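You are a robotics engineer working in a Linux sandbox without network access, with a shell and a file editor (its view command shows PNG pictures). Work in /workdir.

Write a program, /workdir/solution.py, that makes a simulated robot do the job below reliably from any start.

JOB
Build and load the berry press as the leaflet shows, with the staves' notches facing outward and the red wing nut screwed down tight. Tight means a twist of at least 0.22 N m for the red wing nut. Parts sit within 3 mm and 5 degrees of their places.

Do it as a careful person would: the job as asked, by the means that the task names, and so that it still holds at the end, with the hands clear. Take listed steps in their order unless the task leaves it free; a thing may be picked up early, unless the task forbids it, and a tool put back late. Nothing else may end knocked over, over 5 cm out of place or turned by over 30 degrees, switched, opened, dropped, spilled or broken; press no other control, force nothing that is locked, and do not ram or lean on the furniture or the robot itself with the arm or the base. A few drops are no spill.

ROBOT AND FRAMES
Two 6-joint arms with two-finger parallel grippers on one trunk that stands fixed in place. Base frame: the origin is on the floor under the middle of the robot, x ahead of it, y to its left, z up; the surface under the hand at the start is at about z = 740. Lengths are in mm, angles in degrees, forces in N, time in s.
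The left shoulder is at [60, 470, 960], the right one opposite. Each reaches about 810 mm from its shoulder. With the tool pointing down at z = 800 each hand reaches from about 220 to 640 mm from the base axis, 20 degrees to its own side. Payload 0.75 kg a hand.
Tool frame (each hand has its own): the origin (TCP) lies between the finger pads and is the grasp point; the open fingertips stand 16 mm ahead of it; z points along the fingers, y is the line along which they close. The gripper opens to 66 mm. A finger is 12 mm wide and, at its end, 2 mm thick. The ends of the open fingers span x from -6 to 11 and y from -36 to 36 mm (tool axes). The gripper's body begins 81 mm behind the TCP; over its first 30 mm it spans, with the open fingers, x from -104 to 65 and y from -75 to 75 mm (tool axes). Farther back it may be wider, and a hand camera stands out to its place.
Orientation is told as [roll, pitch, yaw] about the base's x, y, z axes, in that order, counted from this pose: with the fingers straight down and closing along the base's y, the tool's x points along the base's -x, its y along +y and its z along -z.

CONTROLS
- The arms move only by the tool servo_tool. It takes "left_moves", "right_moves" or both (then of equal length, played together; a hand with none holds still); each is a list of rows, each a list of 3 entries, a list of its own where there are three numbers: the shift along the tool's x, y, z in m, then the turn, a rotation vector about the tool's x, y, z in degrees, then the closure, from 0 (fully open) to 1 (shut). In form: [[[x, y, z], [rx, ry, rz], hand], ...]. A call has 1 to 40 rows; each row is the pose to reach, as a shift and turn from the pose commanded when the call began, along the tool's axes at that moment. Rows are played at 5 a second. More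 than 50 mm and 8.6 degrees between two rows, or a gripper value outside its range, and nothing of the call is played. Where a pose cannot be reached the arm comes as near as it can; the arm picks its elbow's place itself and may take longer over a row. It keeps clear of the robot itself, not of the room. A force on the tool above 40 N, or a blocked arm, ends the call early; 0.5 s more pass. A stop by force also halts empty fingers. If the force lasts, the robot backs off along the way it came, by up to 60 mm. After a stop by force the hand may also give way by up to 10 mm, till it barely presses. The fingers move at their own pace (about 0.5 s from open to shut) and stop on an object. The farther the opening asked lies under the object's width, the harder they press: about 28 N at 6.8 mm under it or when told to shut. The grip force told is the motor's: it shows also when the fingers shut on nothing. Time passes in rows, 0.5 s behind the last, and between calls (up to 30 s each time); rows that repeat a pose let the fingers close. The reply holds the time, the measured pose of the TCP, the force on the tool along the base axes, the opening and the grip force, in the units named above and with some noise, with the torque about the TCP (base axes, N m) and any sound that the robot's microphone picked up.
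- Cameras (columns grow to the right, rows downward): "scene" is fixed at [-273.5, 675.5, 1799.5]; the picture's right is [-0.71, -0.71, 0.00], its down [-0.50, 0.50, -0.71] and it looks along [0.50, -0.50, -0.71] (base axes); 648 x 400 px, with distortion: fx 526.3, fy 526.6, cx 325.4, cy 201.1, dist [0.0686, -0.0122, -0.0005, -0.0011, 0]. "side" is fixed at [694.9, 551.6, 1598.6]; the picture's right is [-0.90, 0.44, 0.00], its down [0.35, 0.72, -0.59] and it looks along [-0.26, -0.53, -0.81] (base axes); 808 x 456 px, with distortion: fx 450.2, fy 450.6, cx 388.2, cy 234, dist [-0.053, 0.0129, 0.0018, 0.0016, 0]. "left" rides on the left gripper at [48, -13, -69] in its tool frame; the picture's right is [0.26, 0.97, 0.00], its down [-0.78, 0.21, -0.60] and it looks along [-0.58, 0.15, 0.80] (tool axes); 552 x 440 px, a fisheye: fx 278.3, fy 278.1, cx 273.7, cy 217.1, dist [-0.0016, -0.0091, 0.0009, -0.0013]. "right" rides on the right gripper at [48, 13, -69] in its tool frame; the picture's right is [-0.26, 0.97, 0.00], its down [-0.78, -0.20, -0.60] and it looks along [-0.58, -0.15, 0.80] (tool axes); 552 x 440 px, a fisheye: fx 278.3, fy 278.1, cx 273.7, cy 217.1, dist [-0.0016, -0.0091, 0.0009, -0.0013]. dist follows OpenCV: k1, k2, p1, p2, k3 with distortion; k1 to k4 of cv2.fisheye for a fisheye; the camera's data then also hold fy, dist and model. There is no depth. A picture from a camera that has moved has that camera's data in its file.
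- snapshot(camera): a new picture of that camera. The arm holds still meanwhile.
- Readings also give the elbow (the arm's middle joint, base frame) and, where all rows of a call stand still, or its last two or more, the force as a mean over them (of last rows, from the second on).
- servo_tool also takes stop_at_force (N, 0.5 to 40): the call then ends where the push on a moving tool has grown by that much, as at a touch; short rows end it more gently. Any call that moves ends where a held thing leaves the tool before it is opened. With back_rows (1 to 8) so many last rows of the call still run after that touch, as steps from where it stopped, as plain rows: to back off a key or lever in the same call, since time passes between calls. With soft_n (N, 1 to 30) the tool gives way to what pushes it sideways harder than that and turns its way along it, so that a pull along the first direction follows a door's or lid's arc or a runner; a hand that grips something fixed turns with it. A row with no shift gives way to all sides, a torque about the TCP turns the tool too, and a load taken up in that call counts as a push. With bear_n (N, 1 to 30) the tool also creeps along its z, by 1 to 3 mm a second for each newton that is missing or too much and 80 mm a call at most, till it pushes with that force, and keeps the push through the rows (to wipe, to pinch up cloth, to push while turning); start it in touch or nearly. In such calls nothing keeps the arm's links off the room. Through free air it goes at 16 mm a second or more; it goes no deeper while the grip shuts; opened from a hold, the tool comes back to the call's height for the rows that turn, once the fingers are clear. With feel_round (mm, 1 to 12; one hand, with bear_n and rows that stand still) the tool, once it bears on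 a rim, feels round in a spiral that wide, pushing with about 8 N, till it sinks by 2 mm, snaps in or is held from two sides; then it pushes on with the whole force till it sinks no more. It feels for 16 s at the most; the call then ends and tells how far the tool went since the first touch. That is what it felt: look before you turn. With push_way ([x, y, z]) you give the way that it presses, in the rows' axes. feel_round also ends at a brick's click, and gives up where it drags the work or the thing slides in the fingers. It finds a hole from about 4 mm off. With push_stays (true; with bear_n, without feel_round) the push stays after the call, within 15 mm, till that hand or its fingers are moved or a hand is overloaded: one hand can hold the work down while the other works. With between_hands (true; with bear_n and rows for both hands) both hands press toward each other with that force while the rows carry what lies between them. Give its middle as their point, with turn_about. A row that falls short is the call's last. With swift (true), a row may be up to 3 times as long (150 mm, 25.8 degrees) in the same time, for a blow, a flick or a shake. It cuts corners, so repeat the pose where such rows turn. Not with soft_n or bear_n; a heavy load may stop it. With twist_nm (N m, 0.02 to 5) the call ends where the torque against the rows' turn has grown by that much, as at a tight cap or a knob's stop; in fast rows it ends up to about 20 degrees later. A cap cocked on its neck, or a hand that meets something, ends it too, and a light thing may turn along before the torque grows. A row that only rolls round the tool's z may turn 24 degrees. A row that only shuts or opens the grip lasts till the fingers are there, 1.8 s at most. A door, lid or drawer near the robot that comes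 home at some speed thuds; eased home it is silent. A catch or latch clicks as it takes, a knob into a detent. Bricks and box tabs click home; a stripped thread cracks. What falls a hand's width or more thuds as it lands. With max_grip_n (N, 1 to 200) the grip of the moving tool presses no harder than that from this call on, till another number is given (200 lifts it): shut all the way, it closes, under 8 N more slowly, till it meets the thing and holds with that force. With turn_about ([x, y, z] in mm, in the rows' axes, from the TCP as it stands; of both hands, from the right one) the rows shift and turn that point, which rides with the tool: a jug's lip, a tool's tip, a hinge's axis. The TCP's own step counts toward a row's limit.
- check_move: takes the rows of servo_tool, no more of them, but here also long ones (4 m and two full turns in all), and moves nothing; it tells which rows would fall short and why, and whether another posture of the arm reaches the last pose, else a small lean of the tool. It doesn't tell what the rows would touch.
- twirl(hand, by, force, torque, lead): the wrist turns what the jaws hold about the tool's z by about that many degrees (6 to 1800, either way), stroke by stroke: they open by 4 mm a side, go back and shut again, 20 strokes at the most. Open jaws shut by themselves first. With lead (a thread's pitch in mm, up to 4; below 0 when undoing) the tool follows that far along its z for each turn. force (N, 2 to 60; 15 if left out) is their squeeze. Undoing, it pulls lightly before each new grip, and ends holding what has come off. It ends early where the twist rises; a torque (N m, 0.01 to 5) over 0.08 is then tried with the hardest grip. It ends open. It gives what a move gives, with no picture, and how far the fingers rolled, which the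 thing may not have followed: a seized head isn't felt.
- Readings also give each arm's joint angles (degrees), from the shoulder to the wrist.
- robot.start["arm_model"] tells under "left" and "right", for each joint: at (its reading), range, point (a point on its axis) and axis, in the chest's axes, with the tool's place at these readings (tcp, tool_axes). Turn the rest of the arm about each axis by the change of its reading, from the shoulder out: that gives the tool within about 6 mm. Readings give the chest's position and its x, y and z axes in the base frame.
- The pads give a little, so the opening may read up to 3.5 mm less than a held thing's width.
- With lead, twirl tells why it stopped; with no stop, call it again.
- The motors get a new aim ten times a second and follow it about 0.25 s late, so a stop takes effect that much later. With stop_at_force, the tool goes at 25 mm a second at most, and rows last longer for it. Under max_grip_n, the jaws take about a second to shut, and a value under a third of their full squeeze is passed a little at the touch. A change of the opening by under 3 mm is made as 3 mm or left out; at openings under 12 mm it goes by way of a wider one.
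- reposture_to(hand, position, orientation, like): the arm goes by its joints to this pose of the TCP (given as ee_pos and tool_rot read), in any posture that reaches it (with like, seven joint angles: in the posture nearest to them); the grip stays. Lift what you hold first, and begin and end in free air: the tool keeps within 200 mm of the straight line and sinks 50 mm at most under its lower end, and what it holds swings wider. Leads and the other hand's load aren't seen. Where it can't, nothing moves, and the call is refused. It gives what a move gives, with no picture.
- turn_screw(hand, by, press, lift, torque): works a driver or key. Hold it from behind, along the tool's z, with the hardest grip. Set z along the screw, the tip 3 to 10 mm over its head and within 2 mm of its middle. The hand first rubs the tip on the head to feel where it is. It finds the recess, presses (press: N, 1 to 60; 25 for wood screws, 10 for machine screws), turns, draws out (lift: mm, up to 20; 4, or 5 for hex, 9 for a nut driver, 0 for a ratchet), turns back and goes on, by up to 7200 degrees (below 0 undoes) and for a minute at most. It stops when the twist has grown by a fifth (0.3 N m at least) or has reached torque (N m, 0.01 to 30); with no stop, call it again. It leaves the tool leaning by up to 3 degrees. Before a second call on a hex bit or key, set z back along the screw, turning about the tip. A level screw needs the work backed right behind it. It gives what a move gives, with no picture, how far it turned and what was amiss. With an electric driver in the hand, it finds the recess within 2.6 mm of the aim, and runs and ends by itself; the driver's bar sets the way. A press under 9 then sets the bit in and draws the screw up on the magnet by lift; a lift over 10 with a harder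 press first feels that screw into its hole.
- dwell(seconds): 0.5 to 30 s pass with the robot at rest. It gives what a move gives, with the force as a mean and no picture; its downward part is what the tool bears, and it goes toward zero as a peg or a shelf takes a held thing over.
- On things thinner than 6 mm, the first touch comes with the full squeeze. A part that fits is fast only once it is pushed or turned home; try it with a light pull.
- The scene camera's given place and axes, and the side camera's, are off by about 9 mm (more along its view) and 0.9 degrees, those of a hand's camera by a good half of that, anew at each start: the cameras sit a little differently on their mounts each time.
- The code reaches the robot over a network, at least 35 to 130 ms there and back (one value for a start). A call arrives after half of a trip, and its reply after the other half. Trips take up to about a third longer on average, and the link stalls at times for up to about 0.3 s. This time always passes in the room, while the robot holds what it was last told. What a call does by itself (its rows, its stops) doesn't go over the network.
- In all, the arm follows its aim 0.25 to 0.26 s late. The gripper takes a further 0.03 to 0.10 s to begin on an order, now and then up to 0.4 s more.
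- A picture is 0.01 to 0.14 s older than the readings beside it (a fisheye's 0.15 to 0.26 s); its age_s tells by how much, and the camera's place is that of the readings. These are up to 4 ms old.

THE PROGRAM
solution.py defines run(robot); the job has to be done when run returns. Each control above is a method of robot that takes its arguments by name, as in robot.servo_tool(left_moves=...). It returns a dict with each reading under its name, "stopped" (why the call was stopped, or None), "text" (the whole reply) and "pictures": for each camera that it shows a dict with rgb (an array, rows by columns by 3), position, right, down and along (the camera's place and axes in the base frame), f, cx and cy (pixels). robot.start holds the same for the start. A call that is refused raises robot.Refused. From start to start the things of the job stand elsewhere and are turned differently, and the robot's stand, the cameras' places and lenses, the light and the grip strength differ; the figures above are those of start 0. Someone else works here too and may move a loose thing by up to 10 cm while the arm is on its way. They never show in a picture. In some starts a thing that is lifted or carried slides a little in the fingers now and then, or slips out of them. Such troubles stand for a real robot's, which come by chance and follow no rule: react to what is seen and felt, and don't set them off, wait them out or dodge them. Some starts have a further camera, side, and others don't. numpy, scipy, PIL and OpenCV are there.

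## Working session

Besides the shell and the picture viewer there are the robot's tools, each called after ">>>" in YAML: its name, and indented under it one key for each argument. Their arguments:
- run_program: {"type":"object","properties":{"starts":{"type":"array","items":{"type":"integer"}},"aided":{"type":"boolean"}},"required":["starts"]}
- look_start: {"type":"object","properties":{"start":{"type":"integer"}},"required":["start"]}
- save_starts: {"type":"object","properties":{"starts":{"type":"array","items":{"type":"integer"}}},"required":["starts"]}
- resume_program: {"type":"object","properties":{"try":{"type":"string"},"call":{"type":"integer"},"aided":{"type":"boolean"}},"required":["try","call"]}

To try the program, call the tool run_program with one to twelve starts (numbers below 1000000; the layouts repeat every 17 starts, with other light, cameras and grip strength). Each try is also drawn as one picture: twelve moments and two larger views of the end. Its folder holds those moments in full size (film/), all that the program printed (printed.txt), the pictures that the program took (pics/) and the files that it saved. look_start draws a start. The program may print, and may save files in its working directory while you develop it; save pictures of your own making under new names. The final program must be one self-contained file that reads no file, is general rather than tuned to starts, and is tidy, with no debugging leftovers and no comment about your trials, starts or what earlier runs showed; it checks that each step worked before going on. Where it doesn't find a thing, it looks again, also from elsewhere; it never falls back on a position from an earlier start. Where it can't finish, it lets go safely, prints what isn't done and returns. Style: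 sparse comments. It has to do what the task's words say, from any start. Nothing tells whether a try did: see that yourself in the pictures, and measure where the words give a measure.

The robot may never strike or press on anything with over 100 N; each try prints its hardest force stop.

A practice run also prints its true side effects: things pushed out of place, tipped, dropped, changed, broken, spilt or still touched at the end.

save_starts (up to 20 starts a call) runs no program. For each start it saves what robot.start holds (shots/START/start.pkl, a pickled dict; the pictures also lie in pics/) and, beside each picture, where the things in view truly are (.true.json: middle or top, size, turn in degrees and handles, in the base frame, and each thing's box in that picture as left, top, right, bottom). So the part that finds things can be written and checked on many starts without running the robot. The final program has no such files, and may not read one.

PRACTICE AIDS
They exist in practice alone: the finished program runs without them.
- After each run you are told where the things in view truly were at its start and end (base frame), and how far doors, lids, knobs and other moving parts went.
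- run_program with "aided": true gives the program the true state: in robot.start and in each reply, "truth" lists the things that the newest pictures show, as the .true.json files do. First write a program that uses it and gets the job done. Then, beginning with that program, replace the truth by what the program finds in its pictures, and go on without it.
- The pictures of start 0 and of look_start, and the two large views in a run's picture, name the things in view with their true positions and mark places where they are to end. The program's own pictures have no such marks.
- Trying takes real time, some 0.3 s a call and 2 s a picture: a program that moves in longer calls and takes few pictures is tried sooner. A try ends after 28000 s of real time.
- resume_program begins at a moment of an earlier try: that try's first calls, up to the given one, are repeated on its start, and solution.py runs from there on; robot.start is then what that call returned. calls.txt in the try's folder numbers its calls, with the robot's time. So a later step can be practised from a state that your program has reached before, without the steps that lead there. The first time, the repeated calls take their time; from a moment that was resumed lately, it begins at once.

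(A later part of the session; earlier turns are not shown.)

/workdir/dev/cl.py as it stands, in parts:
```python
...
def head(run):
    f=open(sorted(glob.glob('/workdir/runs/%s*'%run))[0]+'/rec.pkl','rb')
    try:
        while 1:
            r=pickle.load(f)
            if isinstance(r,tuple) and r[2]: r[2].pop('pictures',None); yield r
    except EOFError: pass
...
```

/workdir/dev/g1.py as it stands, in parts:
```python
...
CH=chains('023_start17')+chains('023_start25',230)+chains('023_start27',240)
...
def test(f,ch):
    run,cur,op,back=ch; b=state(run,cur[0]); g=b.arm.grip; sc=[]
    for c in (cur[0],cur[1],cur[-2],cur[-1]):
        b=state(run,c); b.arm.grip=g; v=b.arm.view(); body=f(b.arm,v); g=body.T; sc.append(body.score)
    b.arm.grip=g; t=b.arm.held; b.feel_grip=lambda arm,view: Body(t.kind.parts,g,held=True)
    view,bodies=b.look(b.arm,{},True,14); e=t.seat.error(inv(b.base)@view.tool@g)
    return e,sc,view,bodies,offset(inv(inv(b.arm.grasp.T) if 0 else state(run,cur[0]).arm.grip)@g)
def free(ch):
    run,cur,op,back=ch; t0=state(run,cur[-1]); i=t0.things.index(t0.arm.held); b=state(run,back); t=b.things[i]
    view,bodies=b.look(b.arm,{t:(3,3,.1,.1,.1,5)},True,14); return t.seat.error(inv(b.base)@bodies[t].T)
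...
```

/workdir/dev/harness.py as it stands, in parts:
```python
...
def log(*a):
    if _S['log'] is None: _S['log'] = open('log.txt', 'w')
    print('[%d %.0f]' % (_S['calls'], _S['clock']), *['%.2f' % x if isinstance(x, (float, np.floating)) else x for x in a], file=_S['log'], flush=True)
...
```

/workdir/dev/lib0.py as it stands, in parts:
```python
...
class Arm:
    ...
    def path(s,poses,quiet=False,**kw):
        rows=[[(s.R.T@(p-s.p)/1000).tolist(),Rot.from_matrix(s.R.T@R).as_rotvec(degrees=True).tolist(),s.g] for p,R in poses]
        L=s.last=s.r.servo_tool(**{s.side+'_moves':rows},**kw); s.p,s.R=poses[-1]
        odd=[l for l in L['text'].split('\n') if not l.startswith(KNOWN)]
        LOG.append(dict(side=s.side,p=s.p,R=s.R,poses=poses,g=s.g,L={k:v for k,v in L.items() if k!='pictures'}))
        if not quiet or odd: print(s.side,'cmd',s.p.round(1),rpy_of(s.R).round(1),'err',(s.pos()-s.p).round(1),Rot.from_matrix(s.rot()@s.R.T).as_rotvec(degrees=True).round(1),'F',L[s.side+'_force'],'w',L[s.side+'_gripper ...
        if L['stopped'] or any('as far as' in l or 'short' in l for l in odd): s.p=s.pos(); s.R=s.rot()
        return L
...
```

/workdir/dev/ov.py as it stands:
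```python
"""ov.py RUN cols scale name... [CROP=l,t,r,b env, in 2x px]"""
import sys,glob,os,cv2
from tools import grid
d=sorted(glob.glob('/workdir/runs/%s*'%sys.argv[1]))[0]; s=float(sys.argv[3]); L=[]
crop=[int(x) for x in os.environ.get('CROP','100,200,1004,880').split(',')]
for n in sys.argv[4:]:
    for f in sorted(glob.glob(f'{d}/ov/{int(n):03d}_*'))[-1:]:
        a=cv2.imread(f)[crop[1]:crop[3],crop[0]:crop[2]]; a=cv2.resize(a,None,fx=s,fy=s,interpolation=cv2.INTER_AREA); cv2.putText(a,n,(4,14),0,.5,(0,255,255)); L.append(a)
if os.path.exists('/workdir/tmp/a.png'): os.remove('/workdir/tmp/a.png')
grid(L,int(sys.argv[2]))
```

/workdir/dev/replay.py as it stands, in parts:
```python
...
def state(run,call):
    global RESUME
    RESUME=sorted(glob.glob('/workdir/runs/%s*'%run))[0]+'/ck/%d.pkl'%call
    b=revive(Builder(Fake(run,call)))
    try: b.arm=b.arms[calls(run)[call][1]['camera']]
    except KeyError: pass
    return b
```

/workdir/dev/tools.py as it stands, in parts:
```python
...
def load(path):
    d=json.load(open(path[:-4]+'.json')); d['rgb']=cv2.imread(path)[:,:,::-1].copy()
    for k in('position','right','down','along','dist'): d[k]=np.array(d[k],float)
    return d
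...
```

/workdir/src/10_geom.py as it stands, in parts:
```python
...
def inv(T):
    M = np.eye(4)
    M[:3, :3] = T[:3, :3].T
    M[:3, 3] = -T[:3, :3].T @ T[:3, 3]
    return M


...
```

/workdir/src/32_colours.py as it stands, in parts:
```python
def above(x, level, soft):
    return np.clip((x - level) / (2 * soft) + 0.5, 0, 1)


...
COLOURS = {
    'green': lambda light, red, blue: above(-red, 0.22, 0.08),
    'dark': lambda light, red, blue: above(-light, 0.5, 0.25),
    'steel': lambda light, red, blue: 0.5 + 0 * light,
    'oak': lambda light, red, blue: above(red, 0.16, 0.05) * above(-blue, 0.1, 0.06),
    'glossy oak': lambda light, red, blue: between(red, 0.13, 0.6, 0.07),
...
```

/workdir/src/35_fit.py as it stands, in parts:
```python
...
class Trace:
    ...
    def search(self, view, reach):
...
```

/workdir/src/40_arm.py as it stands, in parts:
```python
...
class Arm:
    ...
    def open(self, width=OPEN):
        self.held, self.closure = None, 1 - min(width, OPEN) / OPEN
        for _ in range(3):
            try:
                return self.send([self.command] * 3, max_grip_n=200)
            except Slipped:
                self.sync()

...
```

```bash
cd /workdir/dev && cat > g4.py <<'E'
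from g1 import *
replay.COLOURS['berry']=lambda l,r,b: above(r,0.05,0.1)*above(r+b,0.15,0.15)
np.set_printoptions(precision=1)
for i,ch in enumerate(CH):
    try: f=free(ch); [state(ch[0],c) for c in ch[1]]
    except EOFError: continue
    e,sc,view,bodies,d=test(new,ch); b=state(ch[0],ch[1][-1]); t=b.arm.held
    S=b.base@t.seat.at; tl=inv(S)@view.tool
    print(i,b.arm.side[0],'tool',tl[:3,3],'z',tl[:3,2],'cam',(inv(S)@view.camera)[:3,3],'free',f[[0,1,4]],'err',(e-f),'d',d,'%.2f'%sc[-1])
E
python3 g4.py | sed -E 's/ +/ /g'
```

```text
0 r tool [23.6 0.1 49.3] z [-0.4 -0. -0.9] cam [ 6.3 14. 138.1] free [ 2.8 -1.1 1.2] err [-3.9 1.3 0.8 1.3 -1.2] d [-2.1 0.5 2.6 0.2 4.5 -1.5] 0.72
1 l tool [-28.1 0.1 49.3] z [ 0.2 -0. -1. ] cam [ 10.4 15.7 136.1] free [ 1.8 -0.2 -5. ] err [-0.1 -0.1 -0.9 4.8 1.5] d [ 3.1 -1.6 1.3 -2.1 -5. -2.8] 0.72
2 r tool [25.5 -0.9 51. ] z [-0.4 -0. -0.9] cam [ 11.8 12.9 140.4] free [ 1.5 -0.3 0.9] err [-1.9 0.1 -0.6 1.1 -0.7] d [-1.5 0.4 -1.4 -0.4 2.1 -0.7] 0.74
3 l tool [-27.7 -1.2 53.7] z [ 0.2 0. -1. ] cam [ 10.4 11.1 141.2] free [-0.9 -0.6 -2.6] err [2. 0.6 1.6 0.7 0.8] d [-0.1 -0.7 -0.9 -1.9 -1.2 -1. ] 0.78
4 r tool [26.1 0. 54. ] z [-0.4 0. -0.9] cam [ 11. 11.9 143.5] free [2.4 0.6 0.6] err [-2.4 -0. 1. 2.5 0. ] d [-3. 0.1 -2.4 -0.5 4.2 -1.3] 0.78
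5 l tool [-27.6 -0.1 51.5] z [ 0.2 0. -1. ] cam [ 10.5 11.2 139.1] free [ 1.3 -1.6 -4.1] err [ 1.3 1.4 -0.4 4.3 1. ] d [ 2.7 -1.1 -0.8 -3.4 -4. 0.5] 0.83
7 l tool [-27.2 -1. 55.2] z [ 0.3 0. -1. ] cam [ 5.8 13. 144.4] free [ 2.4 -1.8 -3.7] err [ 0.6 0.5 0.6 5.5 -0.2] d [ 0.3 -1.6 0.9 -2.7 -2.2 -2.1] 0.76
8 r tool [28.4 -1.4 60.7] z [-0.3 -0. -0.9] cam [ 9.3 14. 148.8] free [ 3.4 -0.7 -0.3] err [-2.9 0.4 0.9 1. 0.3] d [-2.4 0.1 -1.4 -0.2 5.7 1.2] 0.76
9 l tool [-27.9 -1. 57.6] z [ 0.2 0. -1. ] cam [ 9.6 12.1 145.2] free [ 1.7 -2.2 -3.3] err [0.5 1.7 0.4 2.2 0.2] d [ 1.4 -0.8 -0.2 -2.4 -1.8 -1.3] 0.82
10 l tool [-26. -3.7 50.5] z [ 0.6 -0. -0.8] cam [-98.3 -13.9 76.4] free [-2.7 -2.9 -1.4] err [ 1. -0.3 0.8 2.8 -1.2] d [-2.1 0.7 3.3 -0. 2.3 -1.2] 0.59
11 l tool [29.9 -2.1 45.5] z [-0.6 0. -0.8] cam [ 33.5 -14.2 121.9] free [-0.8 -0.7 1.5] err [ 0.5 0.4 1.1 1.1 -1.5] d [ 4.8 1.4 2.2 0.8 -4.3 0.6] 0.74
12 l tool [-28.2 -1.1 53.3] z [ 0.2 0. -1. ] cam [ 2.7 9.3 123.5] free [ 0.7 1.7 -0.8] err [-0.4 -1.9 1.2 1. 0.2] d [-1.4 -0.8 -1.1 -1.8 0.8 -0.1] 0.79
13 l tool [-27. -1.5 52. ] z [ 0.2 0. -1. ] cam [ 6.7 8. 121.1] free [-0.3 -1.4 -1.4] err [1.2 1.2 0.7 2.6 1.2] d [ 1.7 0.3 0.8 -1.2 -4.8 1.2] 0.78
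14 l tool [-29.3 -1.6 55.1] z [ 0.2 0. -1. ] cam [ 3.8 8.2 124.5] free [-1.1 1.2 4.1] err [ 1.8 -1.1 3. 0.9 -4.8] d [ 1.9 -1.6 -0.2 -3. -1.4 -1.5] 0.80
15 l tool [-28. -1. 52.9] z [ 0.4 0. -0.9] cam [ -9.4 7.3 127.7] free [-2. 1.3 -0.3] err [ 3. -1.9 1.8 0.8 -0. ] d [-0.3 -0.7 -0.4 -1.7 -1.8 1.9] 0.72
16 r tool [24.3 -0.6 44.6] z [-0.4 0. -0.9] cam [ 10.4 7. 133.4] free [-1.5 1.3 2. ] err [ 0.9 -1.8 -1.2 1.1 -1.6] d [ 1.9 -0.6 3.8 -1.2 -1.5 -1.2] 0.67
17 r tool [-19.7 -0.9 53.6] z [ 0.5 0.1 -0.9] cam [-99.7 2.1 95.2] free [-3. 1.8 1.9] err [ 2.3 -0.4 3.8 4.8 -0.2] d [ 5.5 -1.9 5.3 -2.6 -9.5 0.1] 0.54
```

```bash
cd /workdir/runs && ls 023_start17 023_start17/film; tail -5 023_start17/printed.txt | cut -c1-600; tail -3 023_start17/calls.txt | cut -c1-300; cd ..; ./lg 023_start17 | tail -32; cat tmp/exp1.py
```

```text
023_start17:
calls.txt
ck
film
film.png
log.txt
ov
pics
printed.txt
rec.pkl
solution.py

023_start17/film:
00_0s.png
01_24s.png
02_68s.png
03_96s.png
04_123s.png
05_158s.png
06_201s.png
07_251s.png
08_317s.png
09_398s.png
10_491s.png
11_580s.png
392 575.0 s snapshot
393 575.3 s snapshot
394 579.6 s servo_tool
[360 532] arrived [-0.3 -2.1 5.8 -0.3 -0.9 0]
[361 537] arrived [0 -1.3 1.3 0 0.1 0.1]
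[362 537] sight pulp bag score 0.80 merit 0.56 [0 0.2 0.1 2.3 0.1 0.7] [-0.1 -0.2 -0.3 0 -0.1 0]
[366 542] settled [0.1 -0.2 -0.3 0.1 -0.1 0.1]
[367 544] settled [0.2 0.8 -0.9 0.3 0.1 0.2]
[368 546] gripped 33.60 33.62 16.20 [-0.1 -0.1 -0.2 -0.3 -0.2 0.1]
[370 551] arrived [-0.8 -2.8 -2 -0.2 0.1 -0.2]
[371 551] grip 0.51 [-1.3 -0.8 -0.5 -0.1 1.8 -1]
[371 551] aim press 0.76 [0.1 0.1 -0.3 0 0 0] [0.5 0.2 0.3 0.1 0.2 0.2]
[373 555] settled [0.1 -0.1 -0.7 0.1 -0.1 0.1]
[374 555] grip 0.58 [-0.2 0.1 0.7 -0.4 -1.7 -0.8]
[374 555] aim press 0.74 [0 -0.1 0.5 -0.1 0 0.2] [0.3 0.1 0.2 0.1 0.2 0.2]
[374 555] gate [-0.4 1.6 0.3 1.8 0.7 -0.7]
[379 560] settled [-0.4 -0.4 0.3 -0.1 0 0.1]
[380 560] grip 0.59 [-0.1 0.1 -0.4 -0.2 -0.1 -0.2]
[380 560] aim press 0.75 [0.1 0 -0.1 0 0 -0.1] [0.3 0.1 0.2 0.1 0.2 0.2]
[380 560] gate [-0.9 -0.2 0.1 0 0.3 0]
[381 563] sunk to 7.50 [0.2 -0.1 -7.4 0.2 0.2 -0.1] [-0.5 0.2 1.8]
[383 565] settled [-0.5 0.2 -0.2 -0.1 0.1 0.1]
[384 565] grip 0.57 [-0.1 0.1 -0.4 -0.1 -0.2 -0.3]
[384 565] aim press 0.75 [-0.1 0.1 0.1 0.1 0 0] [0.2 0.1 0.2 0.1 0.2 0.2]
[384 565] gate [-0.5 0.3 -0.6 0 0.3 -0.2]
[385 567] sunk to 0.50 [-0.2 -0.2 -1 0 0.3 -0.2] [0.4 -1.1 2.3]
[385 567] settled [-0.2 -0.2 0 0 0.3 -0.2]
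[386 567] grip 0.57 [0 0.1 -0.2 -0.1 -0.4 -0.3]
[386 567] T down1 33.6 [-0.2 -0.2 0.9 0.6 0.4] 0.58 ('|', [2.4, -0.2, 0.6]) [0.4 -1.1 2.3]
[389 570] T open 38.4 [0.5 -2.7 0.2 0.2 -1.8] 0.48 ('|', [2.5, 0.3, 0.2]) [-2.1 4.5 -0.6]
[392 575] T back 65.5 [1.5 -2 -0.4 0.4 -3.4] 0.72 ('|', [2.0, -0.1, 0.7]) [3.2 -5.5 1.8]
[393 575] mate pulp bag score 0.78 merit 0.45 [2.2 -0.1 -0.5 1.4 0.4] AMISS
[393 575] PLACED pulp bag score 0.77 merit 0.52 [1.7 -0.9 -0.9 3.4 -3.3] AMISS
[394 580] arrived [-0.4 -1.4 5.4 0 -1.1 0]
[394 580] END real 668
MODE=[0]
def _track(self,arm,tag,thing):
    keep=(arm.grip,)
    B=[t for t in self.of(BAG) if t.seat and t is not arm.held]
    view,bodies=self.look(arm,{t:(2,2,1,1,1,4) for t in B},True,14)
    T=view.tool@arm.grip if arm.held else bodies[thing].T
    log('T',tag,'%.1f'%arm.width,thing.seat.error(inv(self.base)@T),'%.2f'%bodies[thing].score,*[('|',t.seat.error(inv(self.base)@bodies[t].T)[[0,1,4]].round(1).tolist()) for t in B if t is not thing],arm.force)
    arm.grip=keep[0]
def _put(self,arm,goal,seat):
    thing=arm.held
    if not seat or thing.kind is not BAG: return _put0(self,arm,goal,seat)
    if not self.lower(arm,goal,seat):
        arm.sag = SAG
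        arm.move(shifted(arm.tool, (arm.miss(goal @ inv(arm.grip), arm.grip[:3, 3])[2] + clearance(seat) + 5) * EZ), GENTLE); return False
    thing.T,thing.seat=goal,seat
    _track(self,arm,'down%d'%MODE[0],thing)
    arm.ease()
    if MODE[0]==0: arm.open(arm.grasp.opening+2)
    else:
        arm.held,arm.closure=None,1-(arm.width+5)/OPEN
        try: arm.send([arm.command]*3)
        except Slipped: arm.sync()
    _track(self,arm,'open ',thing)
    arm.move(arm.tool@pose(z=-BACK),(10,3) if MODE[0]==0 else (5,2),rest=0)
    arm.open()
    _track(self,arm,'back ',thing)
    self.inspect(arm,thing); thing.amiss=False
    for t in self.things: t.amiss=False
    return True
_put0=Builder.put; Builder.put=_put
def _build(self):
    self.persist(self.survey); self.persist(self.draw_base); self.persist(self.fill,SEATS[BAG])
    for k in range(8):
        MODE[0]=k//2%2
        if k==4:
            GRASPS[BAG][:]=[Grasp((x, -0.5, 50), yaw, tilt, 36.5 - x * x / 200, 8, (x / 14) ** 2) for x in (0, 19, -19, 24, -24) for yaw in (0, 180) for tilt in TILTS]; log('T SHALLOW')
        t=self.of(BAG)[k%2]
        if t.seat: self.carry(self.plan([t],t.seat),BAG)
        self.persist(self.fill,SEATS[BAG])
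Builder.build=_build
```

```bash
cd /workdir && ls shots/0 shots/0/pics 2>/dev/null | head; python3 -c "
import json,glob
f=glob.glob('shots/0/**/*left*.true.json',recursive=True)[0]; d=json.load(open(f)); print(type(d), str(d)[:1500])"; cat dev/rec.py; cat dev/ed.py; cat dev/plantest.py
```

```text
shots/0:
pics
start.pkl

shots/0/pics:
000_left.json
000_left.png
000_left.true.json
000_right.json
000_right.png
<class 'dict'> {'time_s': 0.0, 'things': [{'name': 'press base', 'centre': [372.0, 18.0, 848.0], 'size': [198.0, 233.0, 216.0], 'yaw': -84.0, 'tilt': 0, 'foot_top_z': [740.0, 956.0], 'box': [87, -9, 266, 184]}, {'name': 'oak stave', 'centre': [458.0, 373.0, 795.0], 'size': [29.0, 14.0, 95.0], 'yaw': -63.0, 'tilt': 0, 'foot_top_z': [748.0, 843.0]}, {'name': 'oak stave', 'centre': [479.0, 334.0, 795.0], 'size': [29.0, 14.0, 95.0], 'yaw': -63.0, 'tilt': 0, 'foot_top_z': [748.0, 843.0]}, {'name': 'oak stave', 'centre': [499.0, 295.0, 795.0], 'size': [29.0, 14.0, 95.0], 'yaw': -63.0, 'tilt': 0, 'foot_top_z': [748.0, 843.0], 'box': [339, 209, 371, 257]}, {'name': 'oak stave', 'centre': [519.0, 255.0, 795.0], 'size': [29.0, 14.0, 95.0], 'yaw': -63.0, 'tilt': 0, 'foot_top_z': [748.0, 843.0], 'box': [313, 214, 341, 263]}, {'name': 'oak stave', 'centre': [539.0, 216.0, 795.0], 'size': [29.0, 14.0, 95.0], 'yaw': -63.0, 'tilt': 0, 'foot_top_z': [748.0, 843.0], 'box': [284, 218, 309, 267]}, {'name': 'oak stave', 'centre': [512.0, 400.0, 795.0], 'size': [29.0, 14.0, 95.0], 'yaw': -63.0, 'tilt': 0, 'foot_top_z': [748.0, 843.0], 'box': [407, 255, 421, 271]}, {'name': 'oak stave', 'centre': [532.0, 361.0, 795.0], 'size': [29.0, 14.0, 95.0], 'yaw': -63.0, 'tilt': 0, 'foot_top_z': [748.0, 843.0]}, {'name': 'oak stave', 'centre': [552.0, 322.0, 795.0], 'size': [29.0, 14.0, 95.0], 'yaw':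 -63.0, 'tilt': 0, 'foot_top_z': [748.0, 843.0], 'box': [340, 239, 371, 284]}, {'name': 'oak stave', 'centre': [572.0, 283.0, 
import pickle,glob,cv2,numpy as np
def rec(run):
    f=open(sorted(glob.glob('/workdir/runs/%s*'%run))[0]+'/rec.pkl','rb'); L=[]
    try:
        while 1: L.append(pickle.load(f))
    except EOFError: pass
    for r in L[1:]:
        for p in ((r[2] or {}).get('pictures') or {}).values(): p['rgb']=cv2.imdecode(p['rgb'],1)
    return L
def edit(p,*pairs):
    p='/workdir/'+p; s=open(p).read()
    for a,b in pairs:
        assert s.count(a)==1,(p,s.count(a),a); s=s.replace(a,b)
    open(p,'w').write(s)
def between(p,a,b,new):
    p='/workdir/'+p; s=open(p).read(); i=s.index(a); j=s.index(b,i+1) if b else len(s); open(p,'w').write(s[:i]+new+s[j:])
"""plantest.py [v] layouts...  dry planner; scenes cached in tmp/scenes"""
import data
from replay import *
import replay,time
VERB=len(sys.argv)>2 and sys.argv[1]=='v'
if not VERB: replay.log=lambda *a:0
def keep(b,n):
    os.makedirs('/workdir/tmp/scenes',exist_ok=True); name=lambda k:[n for n,v in globals().items() if v is k][0]
    pickle.dump((b.base,b.front,b.walls,[(name(t.kind),t.T) for t in b.things],[(name(t.kind),t.T) for t in b.fixtures]),open('/workdir/tmp/scenes/%d.pkl'%n,'wb'))
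def scene(n):
    b=Builder(Fake); f='/workdir/tmp/scenes/%d.pkl'%n
    if not os.path.exists(f):
        V,B,Bt=data.calviews(n); b.base=B; b.front,b.walls=floor_plan(V)
        for k in (HOOP, STAVE, BAG, NUT, PLATE, BLOCK, BOARD): b.gather(V,k)
        keep(b,n)
    b.base,b.front,b.walls,th,fx=pickle.load(open(f,'rb')); b.things,b.fixtures=[[Thing(globals()[k],T) for k,T in L] for L in (th,fx)]
    return b
def dry(b,n):
    t0=time.time(); a=b.awkwardness(b.base[:3,3]); cl=[]
    for _ in range(6):
        side,s,h=b.better_place()
        if s is None: break
        if h: m=b.clearing(h[0],s); cl.append(h[0].kind.name); h[0].T=m[4]
        else: b.base=shifted(b.base,s); cl.append('%s%d'%(side[0],norm(s)))
    o=['%d %s awk %.1f>%.1f D %d/%d'%(n,cl,a,b.awkwardness(b.base[:3,3]),*[norm((b.base[:3,3]-x)[:2]) for x in SHOULDER.values()])]
    for kind,seats in SEATS.items():
        seats = sorted(seats, key=lambda s: -norm((b.base @ s.at)[:3, 3] - SHOULDER['left'])); o.append('|'+kind.name[-5:])
        for k,seat in enumerate(seats):
            for _ in range(4):
                if any(t.seat is seat for t in b.things): break
                th=[t for t in b.of(kind) if t.seat not in seats[:k]]
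                m=th and b.plan(th,seat)
                if not m: o.append('FAIL'); break
                thing,arm,g,T,goal,there=m; thing.T,thing.seat=goal,there
                o.append('%s%d%s%s'%(arm.side[0],lean_of(T@g.T@DOWN)+.5,'T' if kind is STAVE and g.cost else '','' if there is seat else '>'))
    print(*o,'%.0fs'%(time.time()-t0),flush=True)
if __name__=='__main__':
  for n in map(int,sys.argv[1+VERB:]): dry(scene(n),n)
```

```bash
cd /workdir && ./lg 022_start19 'base|plan|move|LOST|found|RECOV|STOP|MARK|END|PLACED half' | tail -22; echo; ./lg 022_start20 'base|plan|move|LOST|found|RECOV|STOP|MARK|END' | head -24;  ./lg 022_start20 'base|plan|move|LOST|found|RECOV|STOP|MARK|END' | tail -5
```

```text
[351 543] move left 0 lean 0 [343.5 445.6 740] [458.3 176.7 867.6] True
[377 583] MARK hoop real 752
[377 583] plan half board 0 cost 6.3 9 [62, 87]
[377 583] move right 54 lean 0 [382.9 -213.4 740] [270.5 60 740] False
[393 613] plan half board 0 cost 2.1 9 [62, 111]
[393 613] move left 28 lean 12 [270.5 60 740] [485.6 180.4 852] True
[421 657] PLACED half board score 0.85 merit 0.74 [-0.8 0.2 0 0.9 -0.2] 
[421 657] plan half board 1 cost 6.6 20 [62]
[421 657] move right 72 lean 0 [523 -158.3 740] [270.5 60 740] False
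[424 665] LOST half board [523 -158.3 740]
[426 668] found half board [451.8 -118.6 740 0 0 145.3] 0.70
[426 668] plan half board 1 cost 6.6 20 [81]
[426 668] move right 81 lean 0 [451.8 -118.6 740] [270.5 60 740] False
[443 693] plan half board 1 cost 2.4 20 [111]
[443 693] move left 28 lean 12 [270.5 60 740] [431.1 172.9 852] True
[501 776] PLACED half board score 0.78 merit 0.54 [-2.1 -0.7 -0.2 0.4 0.9] AMISS
[501 776] plan half board 1 cost 4.0 20 [22]
[501 776] move left 85 lean 24 [432.3 170.9 851.8] [431.1 172.9 852] True
[504 783] LOST half board [432.3 170.9 851.8]
[508 788] found half board [555.1 85.8 740 0 0 162.8] 0.24
[508 788] plan half board 1 cost inf 20 [0]
[509 792] END real 1026

[30 32] base [390.8 -57.9 740 0 0 -88.5] {'left': array([-0.2, 0.1, -0.1, 0.3, -1.3, 2.2]), 'right': array([0.4, -0.3, 0.8, -1.5, -2.2, 2.9])} front 2
[30 32] found hoop [378 236.5 740 0 0 80.7] 0.84
[30 32] found wing nut [502.1 -495 740 0 0 28.3] 1.09
[30 32] found plate [655.5 -363.6 740 0 0 -6] 0.52
[30 32] found block [522.7 -214.5 740 0 0 105.3] 1.08
[30 32] found block [595.2 -11.4 740 0 0 23.2] 0.91
[30 32] found half board [376 -432.1 740 0 0 -83.7] 0.57
[30 32] found half board [267.6 -539.9 740 0 0 87] 0.33
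[30 32] MARK survey real 97
[30 32] base at [390.8 -57.9 740 0 0 -88.5] awkward 105.28 shift left [-74 94.5 0]
[51 93] place base 0.77 True [0.2 -0.4 0 0 0 -0.1]
[51 93] base at [320.7 33.2 740 0 0 -88.6] awkward 1.80 shift None None
[51 93] MARK draw_base real 163
[51 93] plan pulp bag 0 cost 6.3 22 [90, 90]
[51 93] move right 21 lean 24 [356.2 -270 744] [350.2 33.9 790] True
[114 178] plan pulp bag 0 cost 7.4 22 [26]
[114 178] move left 84 lean 24 [352.5 34.9 789.9] [350.2 33.9 790] True
[144 218] plan pulp bag 1 cost 11.2 6 [90]
[144 218] move right 9 lean 0 [426 -264.4 744] [257.5 -120 740] False
[161 248] plan pulp bag 1 cost 7.1 6 [72]
[161 248] move left 82 lean 12 [257.5 -120 740] [291.3 32.5 790] True
[218 318] MARK pulp bag real 444
[218 318] plan stave 8 cost 2.6 42 [21, 25, 27, 30, 30, 11, 13, 18, 19, 26]
[218 318] move left 11 lean 12 [597.5 282.4 748] [341.6 -25.9 790] True
[369 561] move left 3 lean 24 [597.7 194.4 748] [338.7 93.3 790] True
[394 601] plan stave 4 cost 5.1 20 [11, 15]
[394 601] move left 5 lean 35 [597.8 150.4 748] [269.1 68.8 790] True
[413 633] plan stave 3 cost inf 19 [13]
[414 637] END real 808
```

```bash
cd /workdir && ./lg 022_start19 | awk -F'[][ ]' '$2>=443 && $2<=504' | grep -v 'settled\|arrived' | cut -c1-110; python3 -c "
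import json,glob
d=json.load(open('shots/0/pics/000_scene.true.json'))
for t in d['things']:
  if 'stave' not in t['name']: print(t)
print([k for k in d])"; cd dev; python3 ov.py 022_start19 3 0.45 455 501 504
```

```text
[443 693] plan half board 1 cost 2.4 20 [111]
[443 693] move left 28 lean 12 [270.5 60 740] [431.1 172.9 852] True
[446 702] sight half board score 0.68 merit 0.37 [-3.9 7.1 0 0 0 -0.6] [-1.7 3.2 0.7 0 0.2 0]
[451 709] gripped 14.60 15 26.00 [0.1 1 1.4 -0.1 -0.2 -0.3]
[454 716] grip 0.47 [-1.6 0 1.7 0.2 0.6 -0.3]
[454 716] aim press 0.34 [-3.9 4.8 -1.7 -0.6 0.4 -0.2] [0.2 0.3 0.4 0.1 0.2 0.2]
[460 723] grip 0.38 [-0.9 -0.6 -2.2 0.6 2.5 0.1]
[460 723] aim press 0.46 [-0.5 -0.2 -0.1 0 -0.1 0.2] [0.2 0.2 0.4 0.1 0.2 0.3]
[460 723] gate [0.5 -0.3 -1 -1.2 2.3 0]
[463 726] grip 0.37 [-0.2 -0.1 -1.2 1 1 0.2]
[463 726] aim press 0.44 [-0.4 0.2 -0.3 0 -0.3 0] [0.1 0.2 0.3 0.1 0.1 0.2]
[463 726] gate [0.2 -0.5 0 -1.1 1 -0.1]
[464 729] sunk to 23 [-1.3 -2.5 -30.1 -0.9 1.2 -0.6] [-2.5 1.1 12.3]
[467 733] grip 0.45 [-1 0.5 3 -2.9 -3.2 -1.7]
[467 733] aim press 0.37 [-2 2.2 -0.7 -0.2 0.2 -0.1] [0.2 0.3 0.4 0.1 0.2 0.2]
[471 738] grip 0.38 [1 -0.5 -1.9 0.2 -0.9 0]
[471 738] aim press 0.44 [-0.6 0.1 -0.9 0 -0.3 0] [0.2 0.2 0.4 0.1 0.2 0.3]
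[471 738] gate [0 -0.6 -2.4 0 -0.5 -0.2]
[472 741] sunk to 23 [-1.2 0.9 -30.7 0.3 -0.2 -0.6] [-3.6 1.4 13.2]
[475 745] grip 0.42 [0.4 0.1 1.1 -0.3 -0.9 -2.5]
[475 745] aim press 0.33 [-1 1.4 -0.2 -0.2 0.3 -0.1] [0.2 0.3 0.4 0.1 0.2 0.2]
[479 750] grip 0.40 [0.8 -0.2 -1.6 0.4 -0.7 -0.2]
[479 750] aim press 0.44 [-0.4 0.2 -0.1 -0.1 -0.3 0.1] [0.2 0.3 0.4 0.1 0.2 0.3]
[479 750] gate [0.8 -0.7 -2 -0.5 -0.5 -0.3]
[480 753] sunk to 23 [-2.3 -2.2 -28.5 -0.2 -0.2 -0.9] [-2 2.4 9.8]
[481 754] sunk to 17 [-3.7 -5.1 -21.2 -0.1 0.2 -1.5] [-2.9 3.6 16.9]
[489 762] grip 0.32 [-2.7 0.9 4.2 -2.2 -1.3 -2.5]
[489 762] aim press 0.41 [-0.5 0 -0.2 0.2 0 -0.1] [0.1 0.2 0.3 0.1 0.1 0.2]
[489 762] gate [1.7 0.8 3.2 6 -3.8 -2.1]
[493 766] grip 0.33 [0.1 -0.1 -0.5 0.7 -0.5 -1.6]
[493 766] aim press 0.39 [0 0.5 0.2 -0.3 0 0] [0.2 0.2 0.3 0.1 0.2 0.2]
[493 766] gate [-0.1 -0.7 -1.5 0.5 -0.5 -1.9]
[494 768] sunk to 0.50 [3.1 0.5 4.4 0.2 -1.1 -0.9] [1.9 -1.4 4.1]
[501 776] mate half board score 0.64 merit 0.33 [-0.8 0.9 -0.8 0.3 0.1] 
[501 776] PLACED half board score 0.78 merit 0.54 [-2.1 -0.7 -0.2 0.4 0.9] AMISS
[501 776] plan half board 1 cost 4.0 20 [22]
[501 776] move left 85 lean 24 [432.3 170.9 851.8] [431.1 172.9 852] True
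[504 783] sight half board score 0.55 merit 0.07 [0 -0.6 0.4 -0.2 -1.4 -0.5] [1.3 0.7 -0.7 -0.1 0 0.1]
[504 783] LOST half board [432.3 170.9 851.8]
{'name': 'press base', 'centre': [372.0, 18.0, 848.0], 'size': [198.0, 233.0, 216.0], 'yaw': -84.0, 'tilt': 0, 'foot_top_z': [740.0, 956.0], 'box': [311, 176, 369, 269]}
{'name': 'green hoop', 'centre': [291.0, 272.0, 748.0], 'size': [184.0, 146.0, 16.0], 'yaw': -82.0, 'tilt': 0, 'foot_top_z': [740.0, 756.0], 'box': [248, 285, 312, 348]}
{'name': 'pulp bag', 'centre': [336.0, -188.0, 775.0], 'size': [95.0, 38.0, 62.0], 'yaw': -89.0, 'tilt': 0, 'foot_top_z': [744.0, 806.0], 'box': [384, 183, 411, 215]}
{'name': 'half board', 'centre': [301.0, -461.0, 760.0], 'size': [106.0, 53.0, 40.0], 'yaw': -73.0, 'tilt': 0, 'foot_top_z': [740.0, 780.0], 'box': [451, 154, 475, 179]}
{'name': 'press block', 'centre': [383.0, -319.0, 758.0], 'size': [24.0, 56.0, 36.0], 'yaw': 79.0, 'tilt': 0, 'foot_top_z': [740.0, 776.0], 'box': [400, 160, 420, 182]}
{'name': 'pulp bag', 'centre': [266.0, -189.0, 775.0], 'size': [95.0, 38.0, 62.0], 'yaw': 91.0, 'tilt': 0, 'foot_top_z': [744.0, 806.0], 'box': [398, 191, 424, 224]}
['time_s', 'things']
```

View /workdir/tmp/a.png

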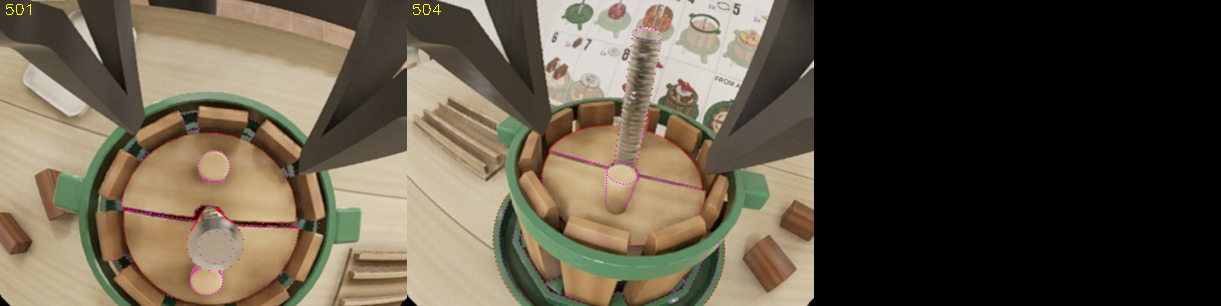

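```bash
cd /workdir/dev; CROP=150,150,950,750 python3 ov.py 022_start19 2 0.75 463 479
```

```text
(no output)
```

View /workdir/tmp/a.png

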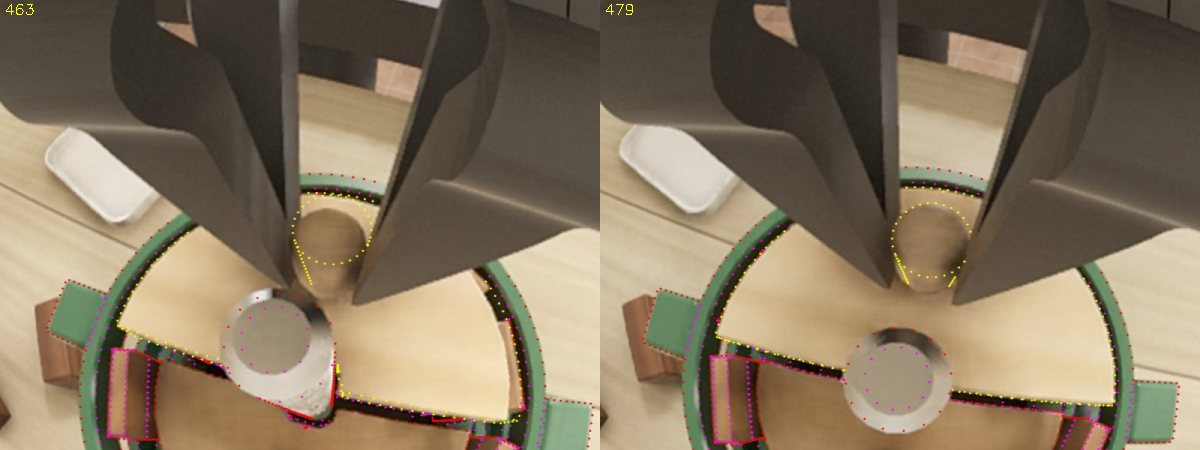

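```bash
cd /workdir && for d in runs/01[2-9]_* runs/02*; do [ -f $d/log.txt ] || continue; n=$(grep -c '\] gripped [0-9]' $d/log.txt); echo "$(basename $d) picks=$n $(grep 'RECOVER' $d/log.txt | grep dropped | sed -E 's/ +/ /g; s/RECOVER //; s/held dropped.*//' | tr '\n' ' ') | lost: $(grep -c LOST $d/log.txt)"; done 2>/dev/null | grep -v 'picks=0'
```

```text
013_start0 picks=1  | lost: 0
015_start0 picks=16  | lost: 0
016_start0 picks=7  | lost: 0
017_start5 picks=11  | lost: 0
018_start0 picks=17 [139 211] pulp bag   | lost: 2
018_start10 picks=21  | lost: 0
018_start11 picks=18  | lost: 0
018_start12 picks=17 [329 490] stave   | lost: 1
018_start13 picks=3  | lost: 0
018_start14 picks=14  | lost: 0
018_start15 picks=5  | lost: 0
018_start16 picks=16  | lost: 0
018_start9 picks=22  | lost: 0
019_start0 picks=22  | lost: 0
019_start16 picks=21  | lost: 0
019_start7 picks=3 [86 148] pulp bag   | lost: 13
021_start17 picks=1  | lost: 0
021_start19 picks=1 [52 98] pulp bag   | lost: 1
021_start20 picks=1  | lost: 0
021_start25 picks=1  | lost: 0
021_start27 picks=1  | lost: 0
021_start33 picks=1  | lost: 0
022_start17 picks=23  | lost: 0
022_start19 picks=18  | lost: 2
022_start20 picks=13  | lost: 0
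022_start25 picks=34  | lost: 0
022_start27 picks=5 [193 307] pulp bag   | lost: 1
022_start33 picks=22  | lost: 0
023_start17 picks=11  | lost: 0
023_start25 picks=14 [320 434] pulp bag   | lost: 1
023_start27 picks=5 [252 358] pulp bag   | lost: 1
```

```bash
cd /workdir && cat dev/cl.py; for x in "018_start0 139" "019_start7 86" "021_start19 52" "022_start27 193" "023_start25 320" "023_start27 252" "018_start12 329"; do set -- $x; echo "== $1"; ./lg $1 | awk -F'[][ ]' -v c=$2 '$2>=c-18 && $2<=c' | grep -E 'move|gripped|STOP|RECOV' | cut -c1-170; done
```

```text
"""cl.py RUN a b : compact readings of calls a..b"""
import pickle,glob,sys,numpy as np
np.set_printoptions(precision=1,suppress=True,linewidth=200)
def head(run):
    f=open(sorted(glob.glob('/workdir/runs/%s*'%run))[0]+'/rec.pkl','rb')
    try:
        while 1:
            r=pickle.load(f)
            if isinstance(r,tuple) and r[2]: r[2].pop('pictures',None); yield r
    except EOFError: pass
if __name__=='__main__':
  a,b=int(sys.argv[2]),int(sys.argv[3])
  for name,kw,o in head(sys.argv[1]):
    if o['call']>b: break
    if o['call']>=a:
        s=kw.get('hand') or kw.get('camera') or ('left' if 'left_moves' in kw else 'right'); m=kw.get(s+'_moves')
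        if name=='snapshot': print(o['call'],'snap',s); continue
        f=lambda v,p=0:' '.join('%.*f'%(p,x) for x in v)
        print(o['call'],'%.0f'%o['clock'],s[0],name[:5],('%d rows to %s | %s | %.2f'%(len(m),f(np.array(m[-1][0])*1000),f(m[-1][1]),m[-1][2])) if m else '', {k:v for k,v in kw.items() if 'moves' not in k and k not in('hand','position','orientation')} or '','->',f(o[s+'_ee_pos'],1),'|',f(o[s+'_tool_rot']),'F',f(o[s+'_force']),'T',f(o[s+'_wrist_torque'],2),'w',o[s+'_gripper_width'],o[s+'_grasp_force'],(o['stopped'] or '')[:int(sys.argv[4]) if len(sys.argv)>4 else 60])
== 018_start0
[131 195] move right 86 lean 35 [341.4 -187.1 744] [304.1 64.8 790] True
[137 207] gripped 35.60 33.62 16.00 [1.1 -1.2 -0.1 0.1 -0.2 0]
[139 211] STOPPED stopped in row 5 (right hand): the held thing left the tool; the commanded pose is now the measured one
[139 211] RECOVER pulp bag held dropped [333.8 -144.3 888.3] 0.00
== 019_start7
[77 128] move right 21 lean 24 [229.3 -279 744] [339.7 43.5 790] True
[84 144] gripped 36.10 34.70 15.80 [0.8 0 -0.6 -0.1 -0.2 0]
[86 148] STOPPED stopped in row 4 (right hand): the held thing left the tool; the commanded pose is now the measured one
[86 148] RECOVER pulp bag held dropped [240.3 -254.8 923.5] 0.00
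== 021_start19
[44 79] move left 48 lean 24 [351.3 -70.4 744] [487.1 181.3 790] True
[50 93] gripped 36.00 34.70 15.80 [0.1 0 -1.8 0 0.1 0.2]
[52 98] STOPPED stopped in row 8 (left hand): the held thing left the tool; the commanded pose is now the measured one
[52 98] RECOVER pulp bag held dropped [366.7 -30.4 1020.8] 0.00
== 022_start27
[185 290] move left 82 lean 13 [318 78.6 786] [321.9 81.7 790] True
[191 303] gripped 34.30 33.62 16.20 [1 2.3 -1.5 0.2 0.1 -0.1]
[193 307] STOPPED stopped in row 5 (left hand): the held thing left the tool; the commanded pose is now the measured one
[193 307] RECOVER pulp bag held dropped [322 51.6 983.8] 7.00
== 023_start25
[312 418] move left 82 lean 13 [472.5 163.7 789.1] [471.7 161 790] True
[318 431] gripped 34.10 33.62 15.70 [-0.6 -0.3 -0.4 0 0.2 -0.1]
[320 434] STOPPED stopped in row 1 (left hand): the held thing left the tool; the commanded pose is now the measured one
[320 434] RECOVER pulp bag held dropped [467.1 191.5 873] 0.00
== 023_start27
[241 336] move left 84 lean 24 [378.4 78.5 788.8] [377 77.4 790] True
[250 354] gripped 34.60 33.62 16.30 [0.1 -1.3 0.1 -0.9 -0.3 -0.2]
[252 358] STOPPED stopped in row 5 (left hand): the held thing left the tool; the commanded pose is now the measured one
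[252 358] RECOVER pulp bag held dropped [379.2 109.7 989.5] 0.00
== 018_start12
[320 472] move left 9 lean 0 [528.7 240.7 748] [342.7 23.5 790] True
[327 486] gripped 7.40 8.60 25.30 [-0.4 0.8 0.7 0.3 0.6 0]
[329 490] STOPPED stopped in row 3 (left hand): the held thing left the tool; the commanded pose is now the measured one
[329 490] RECOVER stave held dropped [530.2 239.4 942.4] 0.00
```

```bash
cd /workdir && grep -H '^SQUEEZE' runs/*/solution.py | sed -E 's/_start[0-9]+//' | sort -u; python3 - <<'E'
import sys; sys.path.insert(0,'dev')
from cl import head
for run,c in (('021_start19',52),('019_start7',86),('018_start12',329)):
    for name,kw,o in head(run):
        if o['call']==c:
            print(o['text'][:700]); s='left' if 'left_moves' in kw else 'right'
            print([[round(x*1000) for x in r[0]] for r in kw[s+'_moves'][:9]]); break
E
cd dev; python3 cl.py 021_start19 50 54; python3 cl.py 019_start7 84 87
```

```text
runs/012/solution.py:SQUEEZE = {BAG: 16}
runs/013/solution.py:SQUEEZE = {BAG: 16}
runs/014/solution.py:SQUEEZE = {BAG: 16}
runs/015/solution.py:SQUEEZE = {BAG: 16}
runs/016/solution.py:SQUEEZE = {BAG: 18}
runs/017/solution.py:SQUEEZE = {BAG: 18}
runs/018/solution.py:SQUEEZE = {BAG: 18}
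runs/019/solution.py:SQUEEZE = {BAG: 18}
runs/020/solution.py:SQUEEZE = {BAG: 18}
runs/021/solution.py:SQUEEZE = {BAG: 18}
runs/022/solution.py:SQUEEZE = {BAG: 18}
runs/023/solution.py:SQUEEZE = {BAG: 18}
clock: 97.6
left_ee_pos: [355.2, -29.0, 1011.7]
left_tool_rot: [-0.5, 19.4, 73.8]
left_force: [2.6, -6.0, 2.8]
left_wrist_torque: [0.31, 0.07, -0.06]
left_gripper_width: 0.0
left_grasp_force: 20.6
left_joint angles: [54.3, 40.2, 0.0, 40.4, 14.9, 86.8, 129.0]
left_elbow: [199.1, 276.1, 1151.1]
right_ee_pos: [310.9, -514.6, 1063.3]
right_tool_rot: [0.3, -1.1, -10.2]
right_force: [1.4, -0.9, 0.8]
right_wrist_torque: [-0.02, 0.03, 0.03]
right_gripper_width: 66.0
right_grasp_force: 0.1
right_joint angles: [-10.2, -20.4, 0.0, 110.2, 0.3, 89.2, -0.1]
right_elbow: [12.0, -461.0, 1262.1]
left joints allow a turn about the tool's z of: [300.0, -40.0]
chest position: [0.0, 0.0, 960.0]
chest axes: [[1.0
[[6, 0, -19], [18, -1, -50], [30, -3, -82], [42, -4, -114], [54, -6, -146], [63, -8, -168], [61, -15, -196], [35, -29, -211], [6, -42, -223]]
clock: 148.5
left_ee_pos: [306.3, 514.9, 1064.1]
left_tool_rot: [0.3, 1.5, 9.4]
left_force: [-2.4, -0.2, -2.2]
left_wrist_torque: [0.1, -0.13, -0.02]
left_gripper_width: 65.7
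left_grasp_force: 0.1
left_joint angles: [-10.1, -19.5, 0.0, 109.3, -0.3, 91.7, -0.7]
left_elbow: [16.9, 462.0, 1263.1]
right_ee_pos: [240.0, -252.0, 919.5]
right_tool_rot: [-0.9, 23.4, 70.9]
right_force: [1.9, 3.1, 0.4]
right_wrist_torque: [-0.17, 0.19, -0.04]
right_gripper_width: 0.0
right_grasp_force: 21.3
right_joint angles: [55.4, 7.1, 0.0, 112.4, -7.0, 83.1, -13.5]
right_elbow: [114.8, -390.9, 1250.0]
right joints allow a turn about the tool's z of: [180.0, -160.0]
chest position: [-0.1, 0.1, 959.9]
chest axes: [[
[[8, -2, -29], [22, -2, -59], [35, -2, -90], [49, -3, -120], [63, -3, -151], [77, -4, -181], [75, -5, -198], [60, -5, -202], [48, -6, -209]]
clock: 489.6
left_ee_pos: [522.1, 245.9, 941.4]
left_tool_rot: [-3.5, 4.2, -82.4]
left_force: [7.6, -3.3, 4.0]
left_wrist_torque: [0.09, 0.22, 0.06]
left_gripper_width: 0.0
left_grasp_force: 19.6
left_joint angles: [26.5, 38.2, 0.0, 55.5, -1.5, 91.7, -55.8]
left_elbow: [268.0, 367.1, 1159.2]
right_ee_pos: [309.3, -510.0, 1066.8]
right_tool_rot: [-0.2, -0.2, -14.3]
right_force: [0.0, 0.6, 0.0]
right_wrist_torque: [0.01, 0.0, 0.04]
right_gripper_width: 65.6
right_grasp_force: 0.1
right_joint angles: [-9.0, -20.3, 0.0, 109.4, -0.2, 90.8, 5.3]
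right_elbow: [12.8, -462.9, 1262.0]
left joints allow a turn about the tool's z of: [120.0, -230.0]
chest position: [0.0, -0.0, 960.2]
chest axes: [[1.0, 
[[2, -1, -26], [5, -3, -58], [7, -5, -90], [8, -6, -113], [-5, -15, -128], [-27, -30, -129], [-48, -46, -129], [-68, -63, -130], [-88, -82, -130]]
50 93 l servo 3 rows to 0 0 0 | 0 0 0 | 1.00 {'max_grip_n': 18} -> 338.0 -38.7 783.7 | -1 21 71 F -8 12 2 T -0.23 -0.13 0.11 w 36.0 15.8 
51 95 l servo 5 rows to 14 -5 -31 | 1 1 0 | 1.00  -> 337.0 -37.6 796.3 | -1 20 71 F 1 -3 -8 T -0.25 -0.14 0.13 w 36.0 16.6 
52 98 l servo 22 rows to -248 -52 -144 | 6 -2 -20 | 1.00  -> 355.2 -29.0 1011.7 | -0 19 74 F 3 -6 3 T 0.31 0.07 -0.06 w 0.0 20.6 stopped in row 8 (left hand): the held thing left the tool; 
53 98 l repos   -> 355.2 -29.1 1011.7 | -0 19 74 F 1 -2 0 T -0.07 -0.13 0.04 w 0.0 20.5 
54 100 l servo 8 rows to 13 -0 -37 | 3 3 1 | 1.00  -> 356.3 -29.8 1039.9 | -3 21 73 F 9 -13 2 T 0.19 0.25 -0.07 w 0.0 19.9 
84 144 r servo 3 rows to 0 0 0 | 0 0 0 | 1.00 {'max_grip_n': 18} -> 235.2 -256.6 788.6 | -1 25 71 F -0 1 5 T 0.16 -0.09 -0.05 w 36.1 15.8 
85 146 r servo 5 rows to 4 -2 -30 | 0 -2 0 | 1.00  -> 237.4 -255.4 809.5 | -1 24 71 F 0 -1 -8 T 0.20 -0.17 0.03 w 36.1 15.7 
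86 148 r servo 36 rows to -255 -18 -158 | -60 3 140 | 1.00  -> 240.0 -252.0 919.5 | -1 23 71 F 2 3 0 T -0.17 0.19 -0.04 w 0.0 21.3 stopped in row 4 (right hand): the held thing left the tool;
87 149 r repos   -> 239.8 -251.6 919.5 | -1 23 71 F 0 0 -3 T -0.04 -0.05 0.00 w 0.0 20.7 
```

```bash
cd /workdir && python3 - <<'E'
import glob,re,collections,numpy as np
S=collections.defaultdict(list);G=collections.defaultdict(list);H=collections.Counter();N=collections.Counter()
for f in glob.glob('runs/02[2]_*/log.txt')+glob.glob('runs/019_*/log.txt'):
    k=None
    for l in open(f):
        m=re.search(r'\] plan (\D+) \d',l)
        if m: k=m[1]
        if '] move ' in l: seat=l.strip().endswith('True'); N[k]+=seat
        m=re.search(r'aim press ([\d.]+)',l)
        if m and seat: S[k].append(float(m[1]))
        m=re.search(r'\] grip ([\d.]+)',l)
        if m: G[k].append(float(m[1]))
        m=re.search(r'sunk to ([\d.-]+) \[\s*(\S+)\s+(\S+)\s+(\S+)',l)
        if m and -float(m[4])-max(float(m[1]),0)>5.5: H[k]+=1
np.set_printoptions(precision=2)
for k in S: print(k,N[k],'hang',H[k],'press',np.percentile(S[k],[0,5,50]),'grip',np.percentile(G[k],[0,5,50]))
import pickle; s=pickle.load(open('shots/0/start.pkl','rb')); print([j['range'] for j in s['arm_model']['left']['joints']] if 'joints' in s['arm_model']['left'] else s['arm_model']['left'].keys())
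E
./lg 022_start17 'nut|stroke' | tail -9; python3 dev/cl.py 022_start17 640 900 200 | grep -i 'torque' | head -2
```

```text
pulp bag 44 hang 2 press [0.59 0.63 0.71] grip [0.24 0.45 0.68]
stave 69 hang 2 press [0.45 0.51 0.62] grip [0.62 0.68 0.74]
hoop 6 hang 0 press [0.5  0.5  0.53] grip [0.59 0.6  0.65]
half board 14 hang 7 press [0.28 0.31 0.47] grip [0.25 0.29 0.54]
block 13 hang 0 press [0.48 0.5  0.57] grip [0.2  0.25 0.55]
plate 5 hang 0 press [0.41 0.44 0.52] grip [0.42 0.43 0.6 ]
wing nut 4 hang 10 press [0.48 0.49 0.57] grip [0.41 0.44 0.49]
dict_keys(['at', 'range', 'point', 'axis', 'slides', 'tcp', 'tool_axes'])
[930 1491] stroke 16.41 32.60 [0.9 -1.1 -1.3] [-1.1 1.1 0.8] [-0.15, -0.12, -0.13] False
[936 1497] nut 0.66 [-0.1 -0.2 182.1 -0.3 0.8 67] [0 16] [-0.1 0.3]
[944 1509] stroke 18.37 32.60 [0.2 -0.3 -1.4] [0.6 -1.4 3.5] [0.2, 0.15, -0.08] False
[950 1515] nut 0.66 [-0.1 -0.3 182 -0.4 0.7 66.7] [0 16] [0 2.1]
[955 1524] stroke 19.13 32.60 [-1.7 0.6 -2] [0 0.1 1.5] [0.08, 0.11, -0.14] False
[961 1530] nut 0.64 [-0.1 -0.1 181.8 -0.2 0.5 66.5] [0 20] [-0.1 -1.1]
[967 1540] stroke 16.97 32.60 [0.3 -0.2 -0.9] [0.5 -1.2 1.4] [0.19, 0.1, -0.16] False
[973 1546] nut 0.66 [-0.1 -0.2 181.9 -0.3 0.6 66.4] [0 16] [0.2 0.9]
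[979 1556] stroke 17.12 32.40 [-0.9 0 -1.2] [0.5 -0.8 2.5] [0.12, 0.1, -0.18] False
766 1277 l servo 31 rows to 0 0 0 | 0 0 90 | 1.00 {'twist_nm': 0.35} -> 330.4 69.2 946.0 | 1 -2 152 F 3 -5 4 T 0.19 0.22 -0.14 w 32.6 26.9 stopped in row 28 (left hand): the torque grew by the amount asked; the commanded pose is now the measured one
778 1295 l servo 36 rows to 0 0 0 | 0 0 106 | 1.00 {'twist_nm': 0.35} -> 328.8 69.7 946.6 | -1 2 -30 F -0 0 1 T -0.01 -0.06 -0.04 w 32.6 24.2 stopped in row 9 (left hand): the torque grew by the amount asked; the commanded pose is now the measured one
```

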